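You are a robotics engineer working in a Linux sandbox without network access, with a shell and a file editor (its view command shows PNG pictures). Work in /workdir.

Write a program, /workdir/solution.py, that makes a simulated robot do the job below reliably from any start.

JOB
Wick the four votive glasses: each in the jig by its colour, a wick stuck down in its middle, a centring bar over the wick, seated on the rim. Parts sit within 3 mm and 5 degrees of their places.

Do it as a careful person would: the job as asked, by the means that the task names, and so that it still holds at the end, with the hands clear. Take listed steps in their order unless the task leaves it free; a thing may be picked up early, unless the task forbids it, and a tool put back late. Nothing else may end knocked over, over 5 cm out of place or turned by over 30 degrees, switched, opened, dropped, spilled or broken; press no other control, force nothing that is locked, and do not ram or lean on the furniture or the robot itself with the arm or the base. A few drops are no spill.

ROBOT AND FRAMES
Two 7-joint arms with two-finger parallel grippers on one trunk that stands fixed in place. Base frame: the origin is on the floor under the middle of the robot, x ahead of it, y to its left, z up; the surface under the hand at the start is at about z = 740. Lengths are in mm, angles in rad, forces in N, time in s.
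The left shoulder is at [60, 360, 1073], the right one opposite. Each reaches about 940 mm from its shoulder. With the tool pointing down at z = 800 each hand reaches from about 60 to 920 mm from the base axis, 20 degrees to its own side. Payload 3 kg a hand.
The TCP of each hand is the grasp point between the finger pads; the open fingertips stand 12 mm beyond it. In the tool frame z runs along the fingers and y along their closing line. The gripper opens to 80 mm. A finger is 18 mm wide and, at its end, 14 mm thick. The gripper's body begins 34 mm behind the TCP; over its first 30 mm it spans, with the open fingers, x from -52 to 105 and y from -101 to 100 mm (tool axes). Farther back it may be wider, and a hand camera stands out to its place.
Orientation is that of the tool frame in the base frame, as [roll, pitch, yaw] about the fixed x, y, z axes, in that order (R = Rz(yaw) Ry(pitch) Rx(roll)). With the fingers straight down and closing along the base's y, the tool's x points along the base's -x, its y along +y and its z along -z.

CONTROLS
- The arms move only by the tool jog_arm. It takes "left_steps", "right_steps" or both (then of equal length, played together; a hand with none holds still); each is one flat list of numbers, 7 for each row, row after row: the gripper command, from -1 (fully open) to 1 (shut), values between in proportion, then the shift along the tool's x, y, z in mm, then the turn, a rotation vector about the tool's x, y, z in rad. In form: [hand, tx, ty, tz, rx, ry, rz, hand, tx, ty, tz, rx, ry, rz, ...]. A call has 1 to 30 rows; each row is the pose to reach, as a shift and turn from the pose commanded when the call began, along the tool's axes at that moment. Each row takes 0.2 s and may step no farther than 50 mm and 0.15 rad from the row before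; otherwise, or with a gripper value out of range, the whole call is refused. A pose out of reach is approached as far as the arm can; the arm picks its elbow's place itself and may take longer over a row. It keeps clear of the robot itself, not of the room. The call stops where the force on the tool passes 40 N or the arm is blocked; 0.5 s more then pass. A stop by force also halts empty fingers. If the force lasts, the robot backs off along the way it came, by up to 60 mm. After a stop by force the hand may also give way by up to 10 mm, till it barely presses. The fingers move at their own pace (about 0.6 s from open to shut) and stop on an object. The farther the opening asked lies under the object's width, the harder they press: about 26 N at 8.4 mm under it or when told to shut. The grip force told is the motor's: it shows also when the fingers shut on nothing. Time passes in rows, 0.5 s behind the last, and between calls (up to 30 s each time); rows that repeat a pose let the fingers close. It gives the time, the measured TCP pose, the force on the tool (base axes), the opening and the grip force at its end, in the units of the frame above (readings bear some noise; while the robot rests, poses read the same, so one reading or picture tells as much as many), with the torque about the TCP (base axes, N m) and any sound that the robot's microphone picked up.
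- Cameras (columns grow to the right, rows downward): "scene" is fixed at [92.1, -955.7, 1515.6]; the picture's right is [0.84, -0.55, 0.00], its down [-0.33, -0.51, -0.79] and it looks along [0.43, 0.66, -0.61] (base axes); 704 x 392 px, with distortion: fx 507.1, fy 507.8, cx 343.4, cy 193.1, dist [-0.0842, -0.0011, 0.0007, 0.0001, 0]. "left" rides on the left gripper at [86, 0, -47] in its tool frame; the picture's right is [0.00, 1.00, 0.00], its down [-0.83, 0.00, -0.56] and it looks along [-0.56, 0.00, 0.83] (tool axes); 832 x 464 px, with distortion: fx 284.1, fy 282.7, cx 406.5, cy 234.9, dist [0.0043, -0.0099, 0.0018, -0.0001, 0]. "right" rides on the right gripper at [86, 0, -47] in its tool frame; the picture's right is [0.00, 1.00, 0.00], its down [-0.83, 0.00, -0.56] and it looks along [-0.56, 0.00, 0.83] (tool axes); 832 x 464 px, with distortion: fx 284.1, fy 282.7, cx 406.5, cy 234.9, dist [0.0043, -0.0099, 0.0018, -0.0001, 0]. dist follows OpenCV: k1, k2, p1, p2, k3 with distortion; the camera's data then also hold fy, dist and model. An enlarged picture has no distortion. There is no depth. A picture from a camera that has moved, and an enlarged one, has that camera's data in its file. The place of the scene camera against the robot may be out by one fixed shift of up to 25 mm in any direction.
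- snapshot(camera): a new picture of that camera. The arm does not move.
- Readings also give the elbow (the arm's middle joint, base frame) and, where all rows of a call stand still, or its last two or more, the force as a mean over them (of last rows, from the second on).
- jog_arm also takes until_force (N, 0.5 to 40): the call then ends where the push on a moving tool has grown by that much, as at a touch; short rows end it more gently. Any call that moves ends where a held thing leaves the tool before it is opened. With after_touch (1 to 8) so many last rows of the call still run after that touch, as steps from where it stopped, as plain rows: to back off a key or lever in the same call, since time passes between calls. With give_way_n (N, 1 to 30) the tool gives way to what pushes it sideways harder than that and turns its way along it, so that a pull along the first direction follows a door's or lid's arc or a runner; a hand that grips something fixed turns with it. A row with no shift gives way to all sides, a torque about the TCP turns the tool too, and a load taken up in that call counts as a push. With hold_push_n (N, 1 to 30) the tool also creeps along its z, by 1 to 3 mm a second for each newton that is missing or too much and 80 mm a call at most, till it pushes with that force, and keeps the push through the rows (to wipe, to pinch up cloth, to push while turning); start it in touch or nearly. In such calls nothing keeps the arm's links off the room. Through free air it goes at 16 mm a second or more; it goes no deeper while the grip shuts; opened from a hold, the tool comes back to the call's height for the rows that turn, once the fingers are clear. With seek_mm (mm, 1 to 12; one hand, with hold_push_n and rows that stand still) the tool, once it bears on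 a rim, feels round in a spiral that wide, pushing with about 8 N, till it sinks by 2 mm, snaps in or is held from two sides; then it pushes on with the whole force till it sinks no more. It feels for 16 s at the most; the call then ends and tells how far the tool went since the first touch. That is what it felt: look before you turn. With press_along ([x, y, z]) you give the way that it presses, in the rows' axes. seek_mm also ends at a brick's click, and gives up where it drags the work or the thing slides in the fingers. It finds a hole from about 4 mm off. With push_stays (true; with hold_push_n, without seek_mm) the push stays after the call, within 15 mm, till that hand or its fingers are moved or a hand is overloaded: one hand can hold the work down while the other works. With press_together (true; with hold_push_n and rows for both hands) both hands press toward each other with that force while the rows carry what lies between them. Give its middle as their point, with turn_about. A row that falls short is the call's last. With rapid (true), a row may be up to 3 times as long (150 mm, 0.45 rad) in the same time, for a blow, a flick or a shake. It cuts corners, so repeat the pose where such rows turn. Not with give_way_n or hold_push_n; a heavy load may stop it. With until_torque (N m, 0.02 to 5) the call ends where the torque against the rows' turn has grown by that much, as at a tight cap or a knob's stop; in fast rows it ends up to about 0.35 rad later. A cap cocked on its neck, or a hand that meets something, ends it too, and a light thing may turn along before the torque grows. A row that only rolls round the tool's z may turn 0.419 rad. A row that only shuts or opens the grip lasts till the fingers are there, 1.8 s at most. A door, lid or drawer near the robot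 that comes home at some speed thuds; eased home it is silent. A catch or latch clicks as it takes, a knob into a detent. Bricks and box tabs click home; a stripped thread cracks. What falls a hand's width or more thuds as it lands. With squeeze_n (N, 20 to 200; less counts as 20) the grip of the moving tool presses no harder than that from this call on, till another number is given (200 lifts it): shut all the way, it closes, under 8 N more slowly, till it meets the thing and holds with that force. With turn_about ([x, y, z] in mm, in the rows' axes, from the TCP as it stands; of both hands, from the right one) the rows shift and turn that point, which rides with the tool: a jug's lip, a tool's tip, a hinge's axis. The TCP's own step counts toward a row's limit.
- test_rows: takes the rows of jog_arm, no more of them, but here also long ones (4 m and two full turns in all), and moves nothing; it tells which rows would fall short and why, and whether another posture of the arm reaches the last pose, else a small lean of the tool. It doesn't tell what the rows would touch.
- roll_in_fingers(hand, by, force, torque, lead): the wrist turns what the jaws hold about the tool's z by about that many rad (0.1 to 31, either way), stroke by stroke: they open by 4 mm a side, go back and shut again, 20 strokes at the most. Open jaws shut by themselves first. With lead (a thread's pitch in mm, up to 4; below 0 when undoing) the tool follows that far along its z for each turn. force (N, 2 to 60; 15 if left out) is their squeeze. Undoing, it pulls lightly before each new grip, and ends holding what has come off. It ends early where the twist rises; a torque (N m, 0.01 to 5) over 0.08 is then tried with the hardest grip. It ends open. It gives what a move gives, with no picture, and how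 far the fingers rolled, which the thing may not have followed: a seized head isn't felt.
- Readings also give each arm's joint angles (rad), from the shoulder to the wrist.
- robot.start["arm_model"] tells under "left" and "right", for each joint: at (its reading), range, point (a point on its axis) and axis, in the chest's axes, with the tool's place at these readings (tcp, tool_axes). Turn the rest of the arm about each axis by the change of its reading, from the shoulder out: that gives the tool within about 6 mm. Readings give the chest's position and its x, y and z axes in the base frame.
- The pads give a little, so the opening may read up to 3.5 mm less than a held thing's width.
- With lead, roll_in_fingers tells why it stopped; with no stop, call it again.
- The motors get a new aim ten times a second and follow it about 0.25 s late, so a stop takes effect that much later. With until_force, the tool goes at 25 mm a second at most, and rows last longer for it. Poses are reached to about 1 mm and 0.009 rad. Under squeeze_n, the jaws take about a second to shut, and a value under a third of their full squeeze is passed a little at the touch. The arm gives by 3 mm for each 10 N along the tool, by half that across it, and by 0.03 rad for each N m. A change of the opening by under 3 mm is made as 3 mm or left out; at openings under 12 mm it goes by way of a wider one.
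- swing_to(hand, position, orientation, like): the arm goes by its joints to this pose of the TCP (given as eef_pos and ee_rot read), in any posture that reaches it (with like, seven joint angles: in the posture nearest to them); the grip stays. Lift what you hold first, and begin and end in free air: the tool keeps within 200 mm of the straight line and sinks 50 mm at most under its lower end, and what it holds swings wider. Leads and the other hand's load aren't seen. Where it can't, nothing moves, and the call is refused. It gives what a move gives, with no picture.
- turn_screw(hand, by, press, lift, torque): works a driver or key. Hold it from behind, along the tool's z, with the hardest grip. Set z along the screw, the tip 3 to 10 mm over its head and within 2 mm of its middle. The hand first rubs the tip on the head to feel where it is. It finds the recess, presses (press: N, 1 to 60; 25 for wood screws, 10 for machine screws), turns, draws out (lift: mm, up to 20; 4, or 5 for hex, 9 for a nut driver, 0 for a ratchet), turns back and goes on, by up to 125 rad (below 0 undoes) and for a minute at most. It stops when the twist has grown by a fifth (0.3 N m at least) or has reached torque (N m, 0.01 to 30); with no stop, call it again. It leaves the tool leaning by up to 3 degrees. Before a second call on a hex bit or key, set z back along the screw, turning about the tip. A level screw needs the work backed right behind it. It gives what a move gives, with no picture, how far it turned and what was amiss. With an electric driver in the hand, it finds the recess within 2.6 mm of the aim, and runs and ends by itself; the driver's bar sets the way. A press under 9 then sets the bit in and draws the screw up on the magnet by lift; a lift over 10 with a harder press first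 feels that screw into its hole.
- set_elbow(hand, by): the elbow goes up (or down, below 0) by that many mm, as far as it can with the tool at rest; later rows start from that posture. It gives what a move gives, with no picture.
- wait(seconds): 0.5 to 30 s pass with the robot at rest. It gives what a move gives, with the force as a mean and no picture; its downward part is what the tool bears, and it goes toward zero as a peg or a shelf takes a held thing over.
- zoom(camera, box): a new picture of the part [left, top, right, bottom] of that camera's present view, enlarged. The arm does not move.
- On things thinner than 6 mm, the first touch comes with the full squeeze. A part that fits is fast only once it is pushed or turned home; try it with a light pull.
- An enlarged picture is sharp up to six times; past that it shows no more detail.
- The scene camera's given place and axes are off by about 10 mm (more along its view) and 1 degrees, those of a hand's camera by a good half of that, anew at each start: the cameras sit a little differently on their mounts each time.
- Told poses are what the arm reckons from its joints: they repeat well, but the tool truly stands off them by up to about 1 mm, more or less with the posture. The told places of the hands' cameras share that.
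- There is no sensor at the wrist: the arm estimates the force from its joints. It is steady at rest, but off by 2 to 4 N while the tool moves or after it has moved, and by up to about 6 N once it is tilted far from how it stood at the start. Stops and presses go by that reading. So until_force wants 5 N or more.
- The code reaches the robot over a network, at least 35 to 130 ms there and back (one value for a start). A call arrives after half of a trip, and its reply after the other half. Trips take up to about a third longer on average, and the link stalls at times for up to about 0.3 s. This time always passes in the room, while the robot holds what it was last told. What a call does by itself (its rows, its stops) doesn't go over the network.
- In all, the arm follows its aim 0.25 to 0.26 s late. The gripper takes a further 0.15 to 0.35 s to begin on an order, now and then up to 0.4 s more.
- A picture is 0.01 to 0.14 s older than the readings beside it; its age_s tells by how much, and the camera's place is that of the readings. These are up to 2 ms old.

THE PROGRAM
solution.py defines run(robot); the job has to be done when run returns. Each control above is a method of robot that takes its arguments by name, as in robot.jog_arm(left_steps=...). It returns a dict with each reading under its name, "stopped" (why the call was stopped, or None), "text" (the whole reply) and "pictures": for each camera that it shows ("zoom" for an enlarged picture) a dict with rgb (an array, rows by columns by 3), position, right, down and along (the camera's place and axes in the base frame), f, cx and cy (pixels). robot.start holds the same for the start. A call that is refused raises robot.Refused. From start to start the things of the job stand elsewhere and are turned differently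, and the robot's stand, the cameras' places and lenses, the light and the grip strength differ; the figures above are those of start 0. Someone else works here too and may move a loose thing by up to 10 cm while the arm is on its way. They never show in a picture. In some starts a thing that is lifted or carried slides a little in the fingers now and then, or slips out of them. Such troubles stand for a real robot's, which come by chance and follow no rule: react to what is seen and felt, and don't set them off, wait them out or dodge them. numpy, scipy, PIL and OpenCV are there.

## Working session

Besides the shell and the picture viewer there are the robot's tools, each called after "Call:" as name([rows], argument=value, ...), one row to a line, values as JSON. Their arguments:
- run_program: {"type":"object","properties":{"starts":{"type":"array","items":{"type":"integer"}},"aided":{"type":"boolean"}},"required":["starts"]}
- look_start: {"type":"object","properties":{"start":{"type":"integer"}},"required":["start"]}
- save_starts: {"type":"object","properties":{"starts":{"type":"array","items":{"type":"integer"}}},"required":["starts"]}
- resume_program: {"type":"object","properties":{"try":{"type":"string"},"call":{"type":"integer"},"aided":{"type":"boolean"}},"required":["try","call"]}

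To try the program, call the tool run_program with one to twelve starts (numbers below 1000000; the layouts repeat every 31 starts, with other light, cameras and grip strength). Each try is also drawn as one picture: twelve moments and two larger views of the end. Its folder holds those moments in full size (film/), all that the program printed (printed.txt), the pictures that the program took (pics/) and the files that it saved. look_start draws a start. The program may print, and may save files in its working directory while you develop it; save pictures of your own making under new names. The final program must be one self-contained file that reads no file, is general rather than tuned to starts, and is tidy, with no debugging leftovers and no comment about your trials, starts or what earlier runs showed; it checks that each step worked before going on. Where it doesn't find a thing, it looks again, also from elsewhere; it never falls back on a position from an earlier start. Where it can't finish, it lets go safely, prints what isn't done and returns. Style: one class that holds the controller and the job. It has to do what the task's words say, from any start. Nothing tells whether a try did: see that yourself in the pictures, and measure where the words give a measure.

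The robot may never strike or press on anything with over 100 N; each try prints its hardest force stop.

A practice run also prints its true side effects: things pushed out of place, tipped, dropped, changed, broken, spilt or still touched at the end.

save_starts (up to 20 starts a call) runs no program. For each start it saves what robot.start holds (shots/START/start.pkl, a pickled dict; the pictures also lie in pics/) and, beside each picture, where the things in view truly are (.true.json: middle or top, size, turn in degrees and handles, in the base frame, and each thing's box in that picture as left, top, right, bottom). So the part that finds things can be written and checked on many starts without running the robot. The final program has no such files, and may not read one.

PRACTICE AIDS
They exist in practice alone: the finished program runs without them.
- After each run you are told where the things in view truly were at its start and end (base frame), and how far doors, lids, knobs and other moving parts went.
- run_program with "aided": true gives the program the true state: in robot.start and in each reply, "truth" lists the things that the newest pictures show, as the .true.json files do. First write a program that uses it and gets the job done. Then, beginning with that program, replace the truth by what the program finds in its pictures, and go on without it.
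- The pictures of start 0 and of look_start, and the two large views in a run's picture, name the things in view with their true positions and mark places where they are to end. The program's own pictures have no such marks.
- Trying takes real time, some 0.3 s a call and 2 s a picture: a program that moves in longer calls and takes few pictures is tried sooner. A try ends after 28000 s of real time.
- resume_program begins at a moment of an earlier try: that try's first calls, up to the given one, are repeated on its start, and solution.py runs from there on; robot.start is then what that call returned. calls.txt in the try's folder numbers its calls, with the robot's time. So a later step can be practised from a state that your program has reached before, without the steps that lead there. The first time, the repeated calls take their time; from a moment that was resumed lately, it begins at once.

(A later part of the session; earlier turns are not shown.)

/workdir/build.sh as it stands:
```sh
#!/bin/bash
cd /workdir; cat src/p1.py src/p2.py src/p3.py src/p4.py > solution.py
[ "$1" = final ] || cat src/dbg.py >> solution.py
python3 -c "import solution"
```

```bash
cd /workdir; python3 - <<'E'
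import os,subprocess,collections,glob
g=collections.defaultdict(list)
for d in sorted(glob.glob('runs/*')):
    w,y=map(int,subprocess.check_output(['stat','-c','%W %Y',d]).split())
    try: t=open(d+'/printed.txt').read()
    except: t=''
    try: n=len(open(d+'/calls.txt').read().splitlines())
    except: n=0
    g[d[5:8]].append((round((y-w)/60),'*' if 'All four' in t else '',n))
for k,v in g.items(): print(k,len(v),' '.join(f'{a}{b}({n})' for a,b,n in v))
E
cat src/dbg.py | head -150; nproc
```

```text
003 1 1(20)
004 1 2(36)
005 3 2(58) 2(58) 2(58)
006 1 3(64)
007 1 3(79)
008 1 3(57)
009 1 1(40)
011 1 11(233)
012 4 98(182) 128(250) 132(194) 93(180)
013 1 7(136)
014 1 7(139)
015 1 7(160)
016 2 2(31) 1(24)
017 2 64(155) 97(198)
018 12 8(201) 10(236) 10(222) 9(223) 9(197) 9(231) 1(34) 8(197) 5(110) 11(257) 10(223) 9(232)
019 12 11*(237) 11*(241) 9*(204) 9*(229) 10*(217) 11*(254) 10*(244) 10*(221) 9*(234) 9*(205) 10*(235) 10*(218)
020 12 8*(203) 9*(230) 8*(224) 9*(239) 8*(220) 4(104) 9*(236) 11*(307) 9*(236) 9*(230) 10*(232) 10*(243)
021 12 5*(128) 25(239) 11*(165) 10*(146) 13*(164) 51*(245) 10*(150) 10*(143) 12*(164) 5*(119) 12*(163) 13*(188)
022 1 4(129)
023 1 2(129)
024 1 3(130)
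025 12 13(255) 11*(199) 13(232) 10(170) 14(269) 16(429) 28(479) 16(295) 12(208) 14*(274) 9*(182) 10(196)
026 12 10(175) 12(219) 11(204) 10(171) 10(185) 9(181) 10(180) 12(222) 9(162) 10(210) 12(238) 9(174)
027 1 11(284)
028 1 9(245)
029 1 12(360)
030 10 9(222) 10(249) 11(270) 10(239) 10(250) 10(247) 10(223) 9(236) 10(246) 9(219)
031 12 164*(224) 130*(235) 177*(227) 176*(231) 187*(247) 176*(241) 152*(219) 179*(249) 8(164) 181*(237) 166*(222) 185*(255)
033 9 16(549) 8(232) 7(194) 14(491) 13(469) 17(620) 16(532) 14(436) 9(245)
034 10 14(450) 9(253) 5(124) 14(470) 15(504) 10(293) 13(385) 13(442) 12(416) 15(481)
035 12 9(171) 9(182) 10(205) 8(175) 10(208) 10(197) 9(186) 11(222) 9(179) 10(222) 9(205) 9(185)
036 12 9(233) 9(238) 9(248) 9(248) 9(239) 9(237) 8(208) 9(227) 10(241) 8(214) 9(223) 10(260)
037 8 10(282) 1(40) 13(367) 11(291) 10(279) 11(307) 8(227) 9(243)
044 12 12(236) 11(234) 11(234) 12(253) 11(228) 13(269) 12(243) 12(239) 11(224) 10(209) 10(231) 11(210)
045 12 146*(211) 131*(220) 170*(234) 0(0) 173*(218) 184*(221) 66*(219) 125*(258) 98*(227) 150*(204) 227*(236) 161*(214)
046 12 19(240) 20(261) 20(238) 20(252) 18(231) 18(223) 20(260) 19(237) 19(252) 19(252) 20(260) 19(251)
047 10 14(312) 15(317) 9(144) 13(298) 14(330) 14(326) 13(306) 14(334) 14(316) 14(312)
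048 4 11(279) 12(278) 11(264) 12(271)


# ---- development wrapper (not part of the final program)
import pickle as _pk, time as _time, traceback as _tb
np.set_printoptions(precision=2, suppress=True, linewidth=250)
_S = Record(log=None, calls=0, t=0, views=[], job=None, truth=None, t0=_time.time(), limit=17000)
def _log(*a):
    print(f"[{_S.calls} {_S.t:.1f}s r{_time.time() - _S.t0:.0f}]", *a, file=_S.log, flush=True)
class _Proxy:
    def __init__(s, r): s._r = r; s.start = r.start; s.Refused = r.Refused
    def __getattr__(s, n):
        def f(**kw):
            _S.calls += 1
            if _time.time() - _S.t0 > _S.limit: raise KeyboardInterrupt('real-time guard')
            r = getattr(s._r, n)(**kw)
            _S.t = r.get('time_s', _S.t)
            if n in ('snapshot', 'zoom'): _S.truth = r.get('truth')
            else:
                x = [l for l in r['text'].split('\n') if not l.startswith(('left_', 'right_', 'chest', 'time', 'right joints', 'left joints'))]
                h = kw.get('hand') or ('left' if 'left_steps' in kw else 'right')
                o = {k: v for k, v in kw.items() if not k.endswith(('steps', 'along'))}
                _log('  jog', h, len(kw.get(h + '_steps', [])) // 7, o or '', r.get(h + '_eef_pos'), 'F', r.get(h + '_contact_force'), 'w', r.get(h + '_gripper_width'), r.get(h + '_gripper_force'), 'q', np.array(r.get(h + '_joint angles')), *[('TOUCH' if 'as much as was asked' in l else 'MSG ' + l) for l in x])
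            return r
        return f
_mv = make_view
def make_view(picture, camera, opening):
    v = _mv(picture, camera, opening); v.n = _S.calls
    _S.views.append(dict(n=_S.calls, pic={k: x for k, x in picture.items() if k != 'rgb'}, offset=camera.offset, mount=camera.mount.copy(), table=getattr(camera, 'table', None), opening=opening, truth=_S.truth,
        hand=[h for h in HANDS if _S.job.arms[h].camera is camera][0], held={h: a.held and dict(vars(a.held)) for h, a in _S.job.arms.items()}))
    v.truth = _S.truth
    return v
def _true(v, kind, R, p):
    T = [t for t in (getattr(v, 'truth', None) or []) if kind in t['name']]
    if not T: return ''
    c = p + R[:, 2] * {'glass': 31, 'wick': 46, 'bar': 8}[kind]
    t = min(T, key=lambda t: np.linalg.norm(c - t['centre']))
    return f"ERR {c - t['centre']} truetilt {t['tilt']}" + (f" dyaw {np.degrees(wrap(heading(R) - np.radians(t['yaw']), np.pi)):.1f}" if kind == 'bar' else '')
_fit = fit
def fit(views, shape, frame, spans, steps, *a, **k):
    import sys
    r = _fit(views, shape, frame, spans, steps, *a, **k)
    who = sys._getframe(1).f_code.co_name
    if who == 'find_mouth' or not who.startswith(('find', '<gen')):
        n = shape.__name__.split('_')[0]; kind = {'rim': 'glass', 'tab': 'wick', 'pinched': 'wick', 'upper': 'wick'}.get(n, n)
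        _log(' fit', who, n, 'x', r.x, 'p', r.p, 'tilt %.1f yaw %.1f' % (np.degrees(np.arccos(np.clip(r.R[2, 2], -1, 1))), np.degrees(heading(r.R))), 'sup %.2f' % r.support, _true(views[0], kind, r.R, r.p) if kind in ('glass', 'wick', 'bar') else '')
    return r
_fsg = find_stray_glass
def find_stray_glass(views, colour):
    t0 = _time.process_time(); g = _fsg(views, colour)
    T = [t for v in views for t in (v.truth or []) if colour in t['name']]
    _log('STRAY', colour, [v.n for v in views], g and (g.p + 31 * g.R[:, 2], 'tilt %.0f' % np.degrees(np.arccos(g.R[2, 2]))), 'true', T and (T[-1]['centre'], T[-1]['tilt']), 'cpu %.1f' % (_time.process_time() - t0)); return g
_cal = calibrate
def calibrate(s):
    r = _cal(s); m = s[0][0].camera.mount
    _log('calib', [round(float(j.support), 2) for _, j in s], m[:3], np.degrees(m[3:]), 'jig', r.p, '%.2f' % np.degrees(heading(r.R)), 'sup %.2f' % r.support); return r
def _d(x):
    if isinstance(x, Record): return f"{getattr(x, 'colour', '') or ''}{getattr(x, 'kind', '')}{getattr(x, 'p', '')}" if not hasattr(x, 'image') else 'view'
    if isinstance(x, (list, tuple)): return '[' + ' '.join(map(_d, x)) + ']'
    return str(x)
def _wrap(n):
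    f = getattr(VotiveJob, n)
    def g(self, *a, **k):
        _log('>', n, *map(_d, a))
        try: r = f(self, *a, **k)
        except Setback as e:
            if not hasattr(e, 'seen'): _log('SETBACK', n, e); e.seen = 1
            raise
        if n == 'survey': _log('found', *[f"{_d(t)}{'' if t.R[2,2]>.9 else 'LYING'}{getattr(t,'merit',0):.2f}" for t in sorted(self.loose, key=lambda t: t.kind)])
        if n == 'pick': _log('picked', self.pose(a[0]), 'held', self.arms[a[0]].held.p, 'w', self.width(a[0]))
        return r
    setattr(VotiveJob, n, g)
for _n in 'survey search pick pick_again set_aside seat_glass stick_wick lay_bar recover let_go inspect find_mouth search_jig'.split():
    if hasattr(VotiveJob, _n): _wrap(_n)
_trk = VotiveJob.track
def _track(self, hand, asked):
    R, p = self.measured(hand)
    _S.inno.append(np.r_[_S.calls, p - asked[:3], Rotation.from_matrix(R @ tool_axes(asked).T).as_rotvec(), bool(self.reading['stopped']), posture(self.arms[hand], asked[None]).roll[0] - self.reading[hand + '_joint angles'][6], posture(self.arms[hand], asked[None]).spare[0]])
    _trk(self, hand, asked)
VotiveJob.track = _track
_MODE = 'far'
_SPARED, _WHICH, _DROPS = 0, ('bar',), 4
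def _practice(robot):
    # practice with aid: wicks go back to the table, since a wick in a glass makes the simulator crawl
    _S.limit = 4000; _S.variant = int(robot.start['left_eef_pos'][0] * 10) % 4; _S.once = set()
    _bg, _down, _lay, _aim = VotiveJob.best_grasp, VotiveJob.set_wick_down, VotiveJob.lay_bar, VotiveJob.aim
    def first(k):
        if k in _S.once: return False
        _S.once.add(k); return True
    def dry(s, h, pocket):
        s.add_move(h, raised(s.pose(h), 66), 14.0); s.go(h)
        s.set_aside(h); s.loose[-1].used = True
        pocket.parts['wick'] = Record(kind='ghost', colour=None, R=np.eye(3), p=pocket.parts['glass'].p + GLASS_FLOOR * UP)
        pocket.stage += 1
    VotiveJob.best_grasp = lambda s, h, t, *a: None if getattr(t, 'used', 0) else _bg(s, h, t, *a)
    if _MODE == 'drop2' and abs(robot.start['left_eef_pos'][0] - _SPARED) > 0.5:   # wicks or bars are let fall on their way
        rng = np.random.default_rng(int(robot.start['left_eef_pos'][0] * 10)); _go, _adv = VotiveJob.go, VotiveJob.advance
        which = _WHICH[_S.variant % len(_WHICH)]; _S.limit = 1300; _S.drops = 0
        def go(s, h, *a, **k):
            arm = s.arms[h]
            if arm.held and arm.held.kind == which and arm.held.width < 20 and (('until_force' in k and arm.p[2] > 850) if _S.drops == 0 else not k) and len(arm.rows) > 5 and _S.drops <= sum(p.stage > 1 + (which == 'bar') for p in s.pockets) and _S.drops < _DROPS:
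                _S.drops += 1
                n = int(rng.integers(4, min(len(arm.rows) - 1, 11))); arm.rows = [r.copy() for r in arm.rows[:n + 3]]
                for r in arm.rows[n:]: r[6] = 40
                arm.held, arm.opening = None, 40; _log('DROP', which, n, arm.rows[n][:3])
                try: _go(s, h)
                except Setback: pass
                s.ask('wait', seconds=1); s.add_move(h, raised(s.pose(h), 90), 45.0); _go(s, h); s.look(h)
                _log('LANDED', *[f"{t['centre']} tilt {t['tilt']};" for t in _S.truth if which in t['name']])
                raise Setback(f'dropped {which} {_S.drops}', arm.p)
            return _go(s, h, *a, **k)
        def adv(s):
            if min(k.stage for k in s.pockets) == 1 and which == 'bar':
                for k in s.pockets: k.stage = 2; k.parts['wick'] = Record(kind='ghost', colour=None, R=np.eye(3), p=k.parts['glass'].p + GLASS_FLOOR * UP)
            if min(k.stage for k in s.pockets) == 2 and which == 'wick':
                for k in s.pockets: k.stage = 3
            if not s.done(): _adv(s)
        VotiveJob.go, VotiveJob.advance = go, adv
    if _MODE in ('dry', 'drop2'):
        VotiveJob.set_wick_down = dry
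    if _MODE == 'drop':   # glasses only; each is let fall once on its way
        rng = np.random.default_rng(int(robot.start['left_eef_pos'][0] * 10)); _go, _adv = VotiveJob.go, VotiveJob.advance
        def go(s, h, *a, **k):
            arm = s.arms[h]
            if robot.start['time_s'] < 1 and arm.held and not k and len(arm.rows) > 5 and first(arm.held.colour):
                n = int(rng.integers(3, min(len(arm.rows) - 1, 9))); arm.rows = [r.copy() for r in arm.rows[:n + 3]]
                for r in arm.rows[n:]: r[6] = 66
                c = arm.held.colour; arm.held, arm.opening = None, 66; _log('DROP', n)
                try: _go(s, h)
                except Setback: pass
                raise Setback(f'dropped {c}', arm.p)
            return _go(s, h, *a, **k)
        def adv(s):
            for k in s.pockets: k.stage = 3 * (k.stage > 0)
            if not s.done(): _adv(s)
        VotiveJob.go, VotiveJob.advance = go, adv
    if _MODE == 'far':   # after the glasses, the farthest bar is lifted and put back several times
        _S.limit = 1500
        def far(s):
            for n in range(14):
                _S.deeper = (0, 1.5, 2.5, 3.5, 5, 7, 10)[n % 7]; _log('DEEPER', _S.deeper)
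                bar = max((t for t in s.loose if t.kind == 'bar'), key=lambda t: np.linalg.norm(t.p - s.arms['right'].shoulder))
                try:
                    s.pick('right', bar); s.add_move('right', raised(s.pose('right'), 25)); s.go('right')
                    s.lower('right', 24 - min(_S.deeper, 2), step=6.0)
                    t = s.let_go('right', 48); t.p[2] = TABLE_Z; s.loose.append(t); _log('FAR ok', n)
                except Setback as e:
                    _log('FAR bad', n, e); print('far grasp', n, e); s.recover(e)
            raise ValueError('practice over')
        _seize = VotiveJob.seize
        def seize(s, h, t, g):
2
```

```bash
cd /workdir; cp solution.py /tmp/solution_final.py; sed -i "s/^_MODE = 'far'/_MODE = 'dry'/" src/dbg.py; sed -n 150,200p src/dbg.py; ./build.sh
```

```text
        def seize(s, h, t, g):
            if t.kind == 'bar': g.pose = raised(g.pose, -_S.deeper)
            _seize(s, h, t, g)
        VotiveJob.seize = seize
        VotiveJob.bring_bars_near = far
    if _MODE == 'semi':   # one real wick and its bar only
        def down(s, h, pocket):
            if _S.variant == 0 and first('w'):
                _log('OFFSET wick'); s.add_move(h, s.pose(h) + (5, 3, 0, 0, 0, 0)); s.go(h)
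            _down(s, h, pocket)
            if pocket.stage == 2:
                for k in s.pockets: k.stage = 2 if k is pocket else 3
        def aim(s, h, spot, *a):
            if _S.variant == 1 and s.arms[h].held.kind == 'bar' and first('b'):
                _log('OFFSET bar'); spot = spot + (3.2, 0, 0)
            return _aim(s, h, spot, *a)
        VotiveJob.set_wick_down, VotiveJob.aim, VotiveJob.inspect = down, aim, lambda s: None
def run(robot):
    if 'truth' in robot.start: _practice(robot)
    _S.log = open('log.txt', 'w'); _S.inno = []; t0 = _time.time(); c0 = _time.process_time(); _log('clock', _time.strftime('%H:%M:%S'))
    try:
        _S.job = VotiveJob(_Proxy(robot)); _S.job.run()
    except Exception:
        _log(_tb.format_exc()); raise
    finally:
        j = _S.job
        _log('END', sum(len(k.parts) for k in j.pockets), 'real %.0f cpu %.0f' % (_time.time() - t0, _time.process_time() - c0))
        _pk.dump(dict(views=_S.views, inno=np.array(_S.inno), jig=j.jig and (j.jig.R, j.jig.p), leaflet=j.leaflet and (j.leaflet.R, j.leaflet.p), mounts={h: a.camera.mount for h, a in j.arms.items()}, tables={h: getattr(a.camera, 'table', None) for h, a in j.arms.items()},
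                 parts=[{n: (t.R, t.p) for n, t in k.parts.items()} for k in j.pockets]), open('dbg.pkl', 'wb'))
    raise RuntimeError('practice build: finished, but not meant to stand as the delivered program')
```

Call:
run_program(starts=[608,605,609,611,613,616,634,629], aided=true)

```text
start 608: the program crashed; ended at 460 s after 271 calls; force stops 0; side effects: none; picture: runs/049_start608/film.png
truly, at the start (base frame, mm): green votive glass middle [741.0, 220.0, 771.0], turned -64.0 degrees; votive wick middle [679.0, -405.0, 790.0], turned -77.0 degrees; centring bar middle [469.0, -425.0, 748.0], turned 23.0 degrees; pink votive glass middle [476.0, 30.0, 771.0], turned -152.0 degrees; votive wick middle [731.0, -393.0, 790.0], turned -77.0 degrees; centring bar middle [545.0, -527.0, 748.0], turned -71.0 degrees; blue votive glass middle [548.0, 207.0, 771.0], turned -39.0 degrees; votive wick middle [784.0, -380.0, 790.0], turned -77.0 degrees; centring bar middle [719.0, -510.0, 748.0], turned -68.0 degrees; yellow votive glass middle [723.0, 43.0, 771.0], turned 12.0 degrees; votive wick middle [836.0, -368.0, 790.0], turned -77.0 degrees; centring bar middle [883.0, -566.0, 748.0], turned -70.0 degrees; release board middle [757.0, -387.0, 742.0], turned -77.0 degrees; leaflet middle [935.0, -47.0, 873.0], turned -86.0 degrees
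truly, at the end (base frame, mm): green votive glass middle [620.0, -26.0, 779.0], turned -84.0 degrees; votive wick middle [483.0, -34.0, 786.0], turned -26.0 degrees; centring bar middle [619.0, -25.0, 814.0], turned 0.0 degrees; pink votive glass middle [621.0, -111.0, 779.0], turned -172.0 degrees; votive wick middle [483.0, -134.0, 786.0], turned -49.0 degrees; centring bar middle [621.0, -111.0, 814.0], turned 0.0 degrees; blue votive glass middle [621.0, -195.0, 779.0], turned -90.0 degrees; votive wick middle [463.0, -215.0, 786.0], turned -59.0 degrees; centring bar middle [621.0, -195.0, 814.0], turned 0.0 degrees; yellow votive glass middle [621.0, -280.0, 779.0], turned 0.0 degrees; votive wick middle [402.0, -155.0, 786.0], turned -50.0 degrees; centring bar middle [621.0, -280.0, 814.0], turned 180.0 degrees; release board middle [757.0, -387.0, 742.0], turned -77.0 degrees; leaflet middle [935.0, -47.0, 873.0], turned -86.0 degrees
Trying again: a glass is no longer where it was seen.
Not done: yellow wick stuck down, blue wick stuck down, pink wick stuck down, green wick stuck down.
Traceback (most recent call last):
  File "solution.py", line 1855, in run
    raise RuntimeError('practice build: finished, but not meant to stand as the delivered program')
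RuntimeError: practice build: finished, but not meant to stand as the delivered program

start 605: the program crashed; ended at 421 s after 256 calls; force stops 0; side effects: none; picture: runs/049_start605/film.png
truly, at the start (base frame, mm): green votive glass middle [688.0, 45.0, 771.0], turned -127.0 degrees; votive wick middle [653.0, -448.0, 790.0], turned -91.0 degrees; centring bar middle [548.0, -625.0, 748.0], turned 53.0 degrees; pink votive glass middle [487.0, -99.0, 771.0], turned 77.0 degrees; votive wick middle [707.0, -449.0, 790.0], turned -91.0 degrees; centring bar middle [626.0, -619.0, 748.0], turned -107.0 degrees; blue votive glass middle [529.0, 111.0, 771.0], turned -58.0 degrees; votive wick middle [761.0, -450.0, 790.0], turned -91.0 degrees; centring bar middle [712.0, -633.0, 748.0], turned -87.0 degrees; yellow votive glass middle [783.0, -113.0, 771.0], turned 57.0 degrees; votive wick middle [815.0, -451.0, 790.0], turned -91.0 degrees; centring bar middle [798.0, -599.0, 748.0], turned 124.0 degrees; release board middle [733.0, -450.0, 742.0], turned -91.0 degrees
truly, at the end (base frame, mm): green votive glass middle [621.0, -77.0, 779.0], turned -137.0 degrees; votive wick middle [484.0, -83.0, 786.0], turned -57.0 degrees; centring bar middle [621.0, -78.0, 814.0], turned 0.0 degrees; pink votive glass middle [621.0, -161.0, 779.0], turned 67.0 degrees; votive wick middle [483.0, -183.0, 786.0], turned -68.0 degrees; centring bar middle [622.0, -161.0, 814.0], turned -180.0 degrees; blue votive glass middle [621.0, -245.0, 779.0], turned -100.0 degrees; votive wick middle [483.0, -283.0, 786.0], turned -78.0 degrees; centring bar middle [622.0, -329.0, 814.0], turned 0.0 degrees; yellow votive glass middle [621.0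, -329.0, 779.0], turned 47.0 degrees; votive wick middle [483.0, -383.0, 786.0], turned -98.0 degrees; centring bar middle [621.0, -245.0, 814.0], turned -180.0 degrees; release board middle [733.0, -449.0, 742.0], turned -92.0 degrees; leaflet middle [960.0, -138.0, 873.0], turned -89.0 degrees
Trying again: a glass slipped out of the fingers.
Trying again: a bar slipped out of the fingers.
Trying again: a bar slipped out of the fingers.
Not done: yellow wick stuck down, blue wick stuck down, pink wick stuck down, green wick stuck down.
Traceback (most recent call last):
  File "solution.py", line 1855, in run
    raise RuntimeError('practice build: finished, but not meant to stand as the delivered program')
RuntimeError: practice build: finished, but not meant to stand as the delivered program

start 609: the program crashed; ended at 376 s after 223 calls; force stops 0; side effects: none; picture: runs/049_start609/film.png
truly, at the start (base frame, mm): green votive glass middle [800.0, 133.0, 771.0], turned 122.0 degrees; votive wick middle [504.0, -532.0, 790.0], turned -76.0 degrees; centring bar middle [480.0, -634.0, 748.0], turned 98.0 degrees; pink votive glass middle [478.0, -164.0, 771.0], turned 43.0 degrees; votive wick middle [556.0, -519.0, 790.0], turned -76.0 degrees; centring bar middle [750.0, -529.0, 748.0], turned -97.0 degrees; blue votive glass middle [541.0, 135.0, 771.0], turned 18.0 degrees; votive wick middle [608.0, -505.0, 790.0], turned -76.0 degrees; centring bar middle [616.0, -679.0, 748.0], turned -95.0 degrees; yellow votive glass middle [759.0, -56.0, 771.0], turned 9.0 degrees; votive wick middle [660.0, -492.0, 790.0], turned -76.0 degrees; centring bar middle [824.0, -623.0, 748.0], turned -120.0 degrees; release board middle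 [581.0, -512.0, 742.0], turned -76.0 degrees; leaflet middle [919.0, -349.0, 873.0], turned -86.0 degrees
truly, at the end (base frame, mm): green votive glass middle [621.0, -127.0, 779.0], turned 103.0 degrees; votive wick middle [483.0, -134.0, 786.0], turned -22.0 degrees; centring bar middle [620.0, -128.0, 814.0], turned 180.0 degrees; pink votive glass middle [621.0, -211.0, 779.0], turned 33.0 degrees; votive wick middle [482.0, -235.0, 786.0], turned -42.0 degrees; centring bar middle [621.0, -295.0, 814.0], turned 180.0 degrees; blue votive glass middle [621.0, -295.0, 779.0], turned -32.0 degrees; votive wick middle [483.0, -334.0, 786.0], turned -52.0 degrees; centring bar middle [620.0, -212.0, 814.0], turned 0.0 degrees; yellow votive glass middle [621.0, -379.0, 779.0], turned -1.0 degrees; votive wick middle [443.0, -414.0, 786.0], turned -54.0 degrees; centring bar middle [621.0, -380.0, 814.0], turned -180.0 degrees; release board middle [581.0, -512.0, 742.0], turned -76.0 degrees; leaflet middle [919.0, -349.0, 873.0], turned -86.0 degrees
Not done: yellow wick stuck down, blue wick stuck down, pink wick stuck down, green wick stuck down.
Traceback (most recent call last):
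  File "solution.py", line 1855, in run
    raise RuntimeError('practice build: finished, but not meant to stand as the delivered program')
RuntimeError: practice build: finished, but not meant to stand as the delivered program

start 611: the program crashed; ended at 392 s after 238 calls; force stops 0; side effects: none; picture: runs/049_start611/film.png
truly, at the start (base frame, mm): green votive glass middle [789.0, 242.0, 771.0], turned -10.0 degrees; votive wick middle [708.0, -419.0, 790.0], turned -84.0 degrees; centring bar middle [562.0, -411.0, 748.0], turned -173.0 degrees; pink votive glass middle [533.0, 64.0, 771.0], turned -66.0 degrees; votive wick middle [762.0, -413.0, 790.0], turned -84.0 degrees; centring bar middle [507.0, -553.0, 748.0], turned -57.0 degrees; blue votive glass middle [573.0, 154.0, 771.0], turned -29.0 degrees; votive wick middle [816.0, -407.0, 790.0], turned -84.0 degrees; centring bar middle [811.0, -528.0, 748.0], turned -97.0 degrees; yellow votive glass middle [762.0, 36.0, 771.0], turned 161.0 degrees; votive wick middle [869.0, -401.0, 790.0], turned -84.0 degrees; centring bar middle [672.0, -508.0, 748.0], turned -122.0 degrees; release board middle [788.0, -410.0, 742.0], turned -84.0 degrees; leaflet middle [943.0, -109.0, 873.0], turned -96.0 degrees
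truly, at the end (base frame, mm): green votive glass middle [621.0, -27.0, 779.0], turned -30.0 degrees; votive wick middle [483.0, -33.0, 786.0], turned -35.0 degrees; centring bar middle [620.0, -27.0, 814.0], turned -180.0 degrees; pink votive glass middle [621.0, -111.0, 779.0], turned -76.0 degrees; votive wick middle [482.0, -133.0, 786.0], turned -45.0 degrees; centring bar middle [620.0, -111.0, 814.0], turned 0.0 degrees; blue votive glass middle [621.0, -195.0, 779.0], turned -79.0 degrees; votive wick middle [483.0, -233.0, 786.0], turned -65.0 degrees; centring bar middle [620.0, -279.0, 814.0], turned -180.0 degrees; yellow votive glass middle [621.0, -279.0, 779.0], turned 141.0 degrees; votive wick middle [483.0, -332.0, 786.0], turned -26.0 degrees; centring bar middle [621.0, -196.0, 814.0], turned 180.0 degrees; release board middle [788.0, -410.0, 742.0], turned -84.0 degrees; leaflet middle [943.0, -109.0, 873.0], turned -96.0 degrees
Trying again: a bar is no longer where it was seen.
Not done: yellow wick stuck down, blue wick stuck down, pink wick stuck down, green wick stuck down.
Traceback (most recent call last):
  File "solution.py", line 1855, in run
    raise RuntimeError('practice build: finished, but not meant to stand as the delivered program')
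RuntimeError: practice build: finished, but not meant to stand as the delivered program

start 613: the program crashed; ended at 406 s after 232 calls; force stops 0; side effects: none; picture: runs/049_start613/film.png
truly, at the start (base frame, mm): green votive glass middle [767.0, 32.0, 771.0], turned -55.0 degrees; votive wick middle [604.0, -571.0, 790.0], turned -87.0 degrees; centring bar middle [667.0, -748.0, 748.0], turned 109.0 degrees; pink votive glass middle [633.0, 18.0, 771.0], turned -57.0 degrees; votive wick middle [658.0, -569.0, 790.0], turned -87.0 degrees; centring bar middle [849.0, -569.0, 748.0], turned -124.0 degrees; blue votive glass middle [757.0, 125.0, 771.0], turned -29.0 degrees; votive wick middle [712.0, -566.0, 790.0], turned -87.0 degrees; centring bar middle [735.0, -713.0, 748.0], turned -106.0 degrees; yellow votive glass middle [740.0, -83.0, 771.0], turned 15.0 degrees; votive wick middle [766.0, -564.0, 790.0], turned -87.0 degrees; centring bar middle [816.0, -786.0, 748.0], turned 47.0 degrees; leaflet middle [997.0, -204.0, 873.0], turned -100.0 degrees; release board middle [684.0, -567.0, 742.0], turned -87.0 degrees
truly, at the end (base frame, mm): green votive glass middle [721.0, -177.0, 779.0], turned -55.0 degrees; votive wick middle [584.0, -184.0, 786.0], turned -47.0 degrees; centring bar middle [720.0, -261.0, 814.0], turned -180.0 degrees; pink votive glass middle [721.0, -261.0, 779.0], turned -77.0 degrees; votive wick middle [583.0, -283.0, 786.0], turned -57.0 degrees; centring bar middle [720.0, -428.0, 814.0], turned 180.0 degrees; blue votive glass middle [721.0, -345.0, 779.0], turned -69.0 degrees; votive wick middle [523.0, -343.0, 786.0], turned -67.0 degrees; centring bar middle [721.0,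 -345.0, 814.0], turned -180.0 degrees; yellow votive glass middle [720.0, -429.0, 779.0], turned -15.0 degrees; votive wick middle [503.0, -244.0, 786.0], turned -57.0 degrees; centring bar middle [720.0, -177.0, 814.0], turned 0.0 degrees; release board middle [684.0, -567.0, 742.0], turned -88.0 degrees; leaflet middle [997.0, -204.0, 873.0], turned -100.0 degrees
Not done: yellow wick stuck down, blue wick stuck down, pink wick stuck down, green wick stuck down.
Traceback (most recent call last):
  File "solution.py", line 1855, in run
    raise RuntimeError('practice build: finished, but not meant to stand as the delivered program')
RuntimeError: practice build: finished, but not meant to stand as the delivered program

start 616: the program crashed; ended at 350 s after 214 calls; force stops 0; side effects: none; picture: runs/049_start616/film.png
truly, at the start (base frame, mm): green votive glass middle [890.0, 46.0, 771.0], turned 38.0 degrees; votive wick middle [686.0, -585.0, 790.0], turned -83.0 degrees; centring bar middle [443.0, -499.0, 748.0], turned -57.0 degrees; pink votive glass middle [539.0, -40.0, 771.0], turned -11.0 degrees; votive wick middle [740.0, -578.0, 790.0], turned -83.0 degrees; centring bar middle [637.0, -722.0, 748.0], turned -123.0 degrees; blue votive glass middle [678.0, 70.0, 771.0], turned 27.0 degrees; votive wick middle [794.0, -571.0, 790.0], turned -83.0 degrees; centring bar middle [623.0, -620.0, 748.0], turned -96.0 degrees; yellow votive glass middle [659.0, -47.0, 771.0], turned -167.0 degrees; votive wick middle [847.0, -565.0, 790.0], turned -83.0 degrees; centring bar middle [686.0, -816.0, 748.0], turned -35.0 degrees; leaflet middle [898.0, -246.0, 873.0], turned -90.0 degrees; release board middle [766.0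, -575.0, 742.0], turned -83.0 degrees; dial middle [840.0, 650.0, 958.0], turned to 0.0 degrees (shut 0.0, open 355.0); kitchen timer middle [840.0, 650.0, 927.0], turned -90.0 degrees
truly, at the end (base frame, mm): green votive glass middle [620.0, -177.0, 779.0], turned -12.0 degrees; votive wick middle [483.0, -183.0, 786.0], turned -41.0 degrees; centring bar middle [620.0, -345.0, 814.0], turned 0.0 degrees; pink votive glass middle [620.0, -261.0, 779.0], turned -31.0 degrees; votive wick middle [484.0, -283.0, 786.0], turned -51.0 degrees; centring bar middle [621.0, -261.0, 814.0], turned -180.0 degrees; blue votive glass middle [620.0, -344.0, 779.0], turned 7.0 degrees; votive wick middle [483.0, -384.0, 786.0], turned -71.0 degrees; centring bar middle [621.0, -429.0, 814.0], turned 0.0 degrees; yellow votive glass middle [621.0, -429.0, 779.0], turned 153.0 degrees; votive wick middle [503.0, -604.0, 786.0], turned -93.0 degrees; centring bar middle [620.0, -177.0, 814.0], turned 0.0 degrees; leaflet middle [898.0, -246.0, 873.0], turned -90.0 degrees; release board middle [766.0, -574.0, 742.0], turned -83.0 degrees
truly, parts that move: dial turns from 0 (shut) to 355 (open) degrees: 0 at the start, 0 to 0 on the way, 0 at the end
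Not done: yellow wick stuck down, blue wick stuck down, pink wick stuck down, green wick stuck down.
Traceback (most recent call last):
  File "solution.py", line 1855, in run
    raise RuntimeError('practice build: finished, but not meant to stand as the delivered program')
RuntimeError: practice build: finished, but not meant to stand as the delivered program

start 634: the program crashed; ended at 413 s after 246 calls; force stops 1, the hardest at 40 N; side effects: none; picture: runs/049_start634/film.png
truly, at the start (base frame, mm): green votive glass middle [853.0, 109.0, 771.0], turned -113.0 degrees; votive wick middle [565.0, -423.0, 790.0], turned -108.0 degrees; centring bar middle [591.0, -587.0, 748.0], turned -167.0 degrees; pink votive glass middle [585.0, 54.0, 771.0], turned 86.0 degrees; votive wick middle [616.0, -439.0, 790.0], turned -108.0 degrees; centring bar middle [690.0, -625.0, 748.0], turned -75.0 degrees; blue votive glass middle [670.0, 166.0, 771.0], turned -63.0 degrees; votive wick middle [668.0, -456.0, 790.0], turned -108.0 degrees; centring bar middle [841.0, -457.0, 748.0], turned -74.0 degrees; yellow votive glass middle [746.0, 19.0, 771.0], turned -180.0 degrees; votive wick middle [719.0, -472.0, 790.0], turned -108.0 degrees; centring bar middle [846.0, -613.0, 748.0], turned -97.0 degrees; leaflet middle [903.0, -177.0, 873.0], turned -86.0 degrees; release board middle [641.0, -447.0, 742.0], turned -108.0 degrees
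truly, at the end (base frame, mm): green votive glass middle [671.0, -77.0, 779.0], turned -133.0 degrees; votive wick middle [533.0, -83.0, 786.0], turned -67.0 degrees; centring bar middle [671.0, -77.0, 814.0], turned 180.0 degrees; pink votive glass middle [671.0, -160.0, 779.0], turned 65.0 degrees; votive wick middle [532.0, -184.0, 786.0], turned -77.0 degrees; centring bar middle [671.0, -161.0, 814.0], turned 0.0 degrees; blue votive glass middle [671.0, -245.0, 779.0], turned -103.0 degrees; votive wick middle [532.0, -283.0, 786.0], turned -87.0 degrees; centring bar middle [671.0, -245.0, 814.0], turned 0.0 degrees; yellow votive glass middle [671.0, -329.0, 779.0], turned 160.0 degrees; votive wick middle [472.0, -343.0, 786.0], turned -97.0 degrees; centring bar middle [671.0, -328.0, 814.0], turned -179.0 degrees; release board middle [641.0, -446.0, 742.0], turned -108.0 degrees; leaflet middle [903.0, -177.0, 873.0], turned -86.0 degrees
Trying again: a glass is no longer where it was seen.
Not done: yellow wick stuck down, blue wick stuck down, pink wick stuck down, green wick stuck down.
Traceback (most recent call last):
  File "solution.py", line 1855, in run
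    raise RuntimeError('practice build: finished, but not meant to stand as the delivered program')
RuntimeError: practice build: finished, but not meant to stand as the delivered program

start 629: the program crashed; ended at 453 s after 275 calls; force stops 0; side effects: none; picture: runs/049_start629/film.png
truly, at the start (base frame, mm): green votive glass middle [791.0, 180.0, 771.0], turned 42.0 degrees; votive wick middle [683.0, -428.0, 790.0], turned -84.0 degrees; centring bar middle [585.0, -496.0, 748.0], turned -8.0 degrees; pink votive glass middle [524.0, 149.0, 771.0], turned -156.0 degrees; votive wick middle [737.0, -423.0, 790.0], turned -84.0 degrees; centring bar middle [609.0, -572.0, 748.0], turned -172.0 degrees; blue votive glass middle [688.0, 240.0, 771.0], turned -63.0 degrees; votive wick middle [790.0, -418.0, 790.0], turned -84.0 degrees; centring bar middle [706.0, -518.0, 748.0], turned -100.0 degrees; yellow votive glass middle [659.0, 128.0, 771.0], turned -29.0 degrees; votive wick middle [844.0, -413.0, 790.0], turned -84.0 degrees; centring bar middle [886.0, -509.0, 748.0], turned -174.0 degrees; release board middle [762.0, -421.0, 742.0], turned -84.0 degrees; leaflet middle [994.0, -120.0, 873.0], turned -93.0 degrees
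truly, at the end (base frame, mm): green votive glass middle [670.0, -27.0, 779.0], turned 22.0 degrees; votive wick middle [532.0, -33.0, 786.0], turned -46.0 degrees; centring bar middle [672.0, -111.0, 814.0], turned 0.0 degrees; pink votive glass middle [671.0, -111.0, 779.0], turned -176.0 degrees; votive wick middle [532.0, -133.0, 786.0], turned -56.0 degrees; centring bar middle [670.0, -196.0, 814.0], turned -180.0 degrees; blue votive glass middle [670.0, -196.0, 779.0], turned -103.0 degrees; votive wick middle [532.0, -233.0, 786.0], turned -66.0 degrees; centring bar middle [671.0, -279.0, 814.0], turned 1.0 degrees; yellow votive glass middle [671.0, -279.0, 779.0], turned -69.0 degrees; votive wick middle [471.0, -294.0, 786.0], turned -66.0 degrees; centring bar middle [671.0, -27.0, 814.0], turned 0.0 degrees; release board middle [762.0, -420.0, 742.0], turned -84.0 degrees; leaflet middle [994.0, -120.0, 873.0], turned -93.0 degrees
Trying again: a bar is no longer where it was seen.
Trying again: a bar is no longer where it was seen.
Not done: yellow wick stuck down, blue wick stuck down, pink wick stuck down, green wick stuck down.
Traceback (most recent call last):
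  File "solution.py", line 1855, in run
    raise RuntimeError('practice build: finished, but not meant to stand as the delivered program')
RuntimeError: practice build: finished, but not meant to stand as the delivered program
```

```bash
cd /workdir; grep -n -B4 -A4 "MSG" runs/049_start634/log.txt | cut -c1-330 | head -40; echo ---; grep -c "did not close" runs/049_*/log.txt; echo ---; ./build.sh final; cmp solution.py /tmp/solution_final.py && echo "final restored"; awk 'length>100' solution.py; grep -n -E "open\(|pickle|truth|_log|practice" solution.py; diff /tmp/solution_045.py solution.py; tail -4 solution.py
```

```text
343-[231 390.6s r644] > pick right bar[ 846.01 -614.44  740.  ]
344-[232 393.7s r647]   jog right 8  [787.1, -490.1, 873.5] F [-0.9, 0.2, -0.3] w 33.5 0.1 q [-0.46  0.79  0.37  1.49 -0.45  0.81 -0.88]
345-[233 396.6s r650]   jog right 8  [844.6, -615.4, 799.8] F [-0.1, 1.5, 0.1] w 33.5 0.0 q [-0.54  1.25  0.43  0.9  -0.46  0.86 -1.61]
346-[234 396.6s r651]  fit as_seen bar x [-0.26  0.84  0.  ] p [ 845.75 -613.6   740.  ] tilt 0.0 yaw 83.1 sup 0.86 ERR [-0.25 -0.6   0.  ] truetilt 0 dyaw 0.1
347:[235 399.0s r654]   jog right 5  [844.5, -614.5, 763.7] F [-1.0, -1.0, 4.2] w 17.4 40.8 q [-0.52  1.33  0.41  0.83 -0.45  0.84 -1.64] MSG stops so far: 1, the hardest at 40 N MSG stopped in row 5 (right hand): the force on the tool passed its limit at 40 N (the readings are from after the stop); the commanded pose is now the
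348-[235 399.0s r654] picked [ 844.5  -614.5   763.7     1.45   -0.     -0.21] held [-1.09  0.   23.4 ] w 17.4
349:[236 401.4s r660]   jog right 8  [793.5, -448.4, 820.2] F [0.3, 0.4, -0.8] w 17.4 40.9 q [-0.31  0.89  0.26  1.43 -0.38  0.78 -0.62] MSG stops so far: 1, the hardest at 40 N
350:[237 403.4s r664]   jog right 7  [669.5, -328.9, 883.2] F [-0.3, -1.3, -0.1] w 17.3 41.5 q [-0.18  0.45  0.24  1.99 -0.15  0.72  0.15] MSG stops so far: 1, the hardest at 40 N
351-[238 403.4s r665]  fit sight_held bar x [ 0.16 -1.32  0.    0.33] p [ 670.39 -328.76  860.4 ] tilt 0.1 yaw 0.2 sup 0.95 ERR [ 0.4   0.23 -0.6 ] truetilt 1 dyaw 0.2
352-[238 403.4s r666]  fit sight_held bar x [ 0.16 -1.33  0.    0.33] p [ 670.38 -328.76  860.41] tilt 0.1 yaw 0.2 sup 0.95 ERR [ 0.39  0.23 -0.59] truetilt 1 dyaw 0.2
353:[239 405.4s r669]   jog right 5 {'until_force': 7.0} [669.5, -329.2, 860.9] F [-0.9, -0.4, 0.7] w 17.3 41.5 q [-0.17  0.48  0.22  2.   -0.17  0.67  0.16] MSG stops so far: 1, the hardest at 40 N
354:[240 407.0s r672]   jog right 5 {'until_force': 7.0} [670.0, -329.6, 835.9] F [0.3, 0.5, -0.2] w 17.3 40.8 q [-0.18  0.54  0.23  1.99 -0.21  0.63  0.19] MSG stops so far: 1, the hardest at 40 N
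355:[241 409.0s r676]   jog right 7 {'hold_push_n': 11.0} [670.8, -329.7, 828.3] F [-2.3, 0.2, 10.4] w 17.4 40.9 q [-0.18  0.56  0.23  1.98 -0.21  0.62  0.18] MSG stops so far: 1, the hardest at 40 N
356-[241 409.0s r676] > let_go right 54
357:[242 410.5s r678]   jog right 1  [670.9, -329.8, 828.3] F [1.6, 0.8, -0.5] w 30.4 0.0 q [-0.18  0.56  0.23  1.98 -0.21  0.62  0.18] MSG stops so far: 1, the hardest at 40 N
358:[243 411.7s r679]   jog right 3  [670.6, -329.3, 876.9] F [0.9, 0.0, -1.5] w 30.4 0.1 q [-0.19  0.46  0.25  1.99 -0.17  0.71  0.16] MSG stops so far: 1, the hardest at 40 N
359-[244 411.7s r680]  fit sight_rim bridged x [ 0.05 -0.07] p [ 671.02 -328.78  748.  ] tilt 0.0 yaw 0.0 sup 0.95 
360-[244 411.7s r680]  fit check_bar bar x [0.09 1.33 0.02] p [ 671.89 -328.07  806.  ] tilt 0.0 yaw 1.3 sup 0.92 ERR [ 0.89 -0.07  0.  ] truetilt 0 dyaw 0.3
361-[244 411.7s r680] > inspect
362:[245 413.2s r681]   jog right 4  [630.6, -243.1, 977.9] F [0.7, -1.2, -0.4] w 30.4 0.0 q [-0.12  0.22  0.33  2.05 -0.1   0.89  0.27] MSG stops so far: 1, the hardest at 40 N
363-[246 413.2s r683]  fit sight_rim bridged x [ 0.27 -0.09] p [ 671.3  -328.87  748.  ] tilt 0.0 yaw 0.0 sup 0.90 
364-[246 413.2s r683]  fit check_bar bar x [ 0.25 -0.12 -0.  ] p [ 672.14 -328.19  806.  ] tilt 0.0 yaw 1.0 sup 0.90 ERR [ 1.14 -0.19  0.  ] truetilt 0 dyaw 0.0
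365-[246 413.2s r683]  fit sight_rim bridged x [-0.   0.1] p [ 671.08 -245.18  748.  ] tilt 0.0 yaw 0.0 sup 0.95 
366-[246 413.2s r683]  fit check_bar bar x [-0.05  0.12  0.  ] p [ 671.96 -244.85  806.  ] tilt 0.0 yaw 0.3 sup 0.91 ERR [0.96 0.15 0.  ] truetilt 0 dyaw 0.3
---
runs/049_start605/log.txt:0
runs/049_start608/log.txt:0
runs/049_start609/log.txt:0
runs/049_start611/log.txt:0
runs/049_start613/log.txt:0
runs/049_start616/log.txt:0
runs/049_start629/log.txt:0
runs/049_start634/log.txt:0
---
final restored
8a9
> from contextlib import suppress
1339,1340c1340,1343
<         self.set_opening(hand, 0)
<         if not max(grasp.width - 4, 0.4) < self.width(hand) < grasp.width + 1.5:
---
>         with suppress(Setback):  # The fingers may hold the thing even if the call is stopped.
>             self.set_opening(hand, 0)
>         if not (max(grasp.width - 4, 0.4) < self.width(hand) < grasp.width + 1.5
>                 and np.linalg.norm(arm.p - grasp.pose[:3]) < 8):


def run(robot):
    VotiveJob(robot).run()
```

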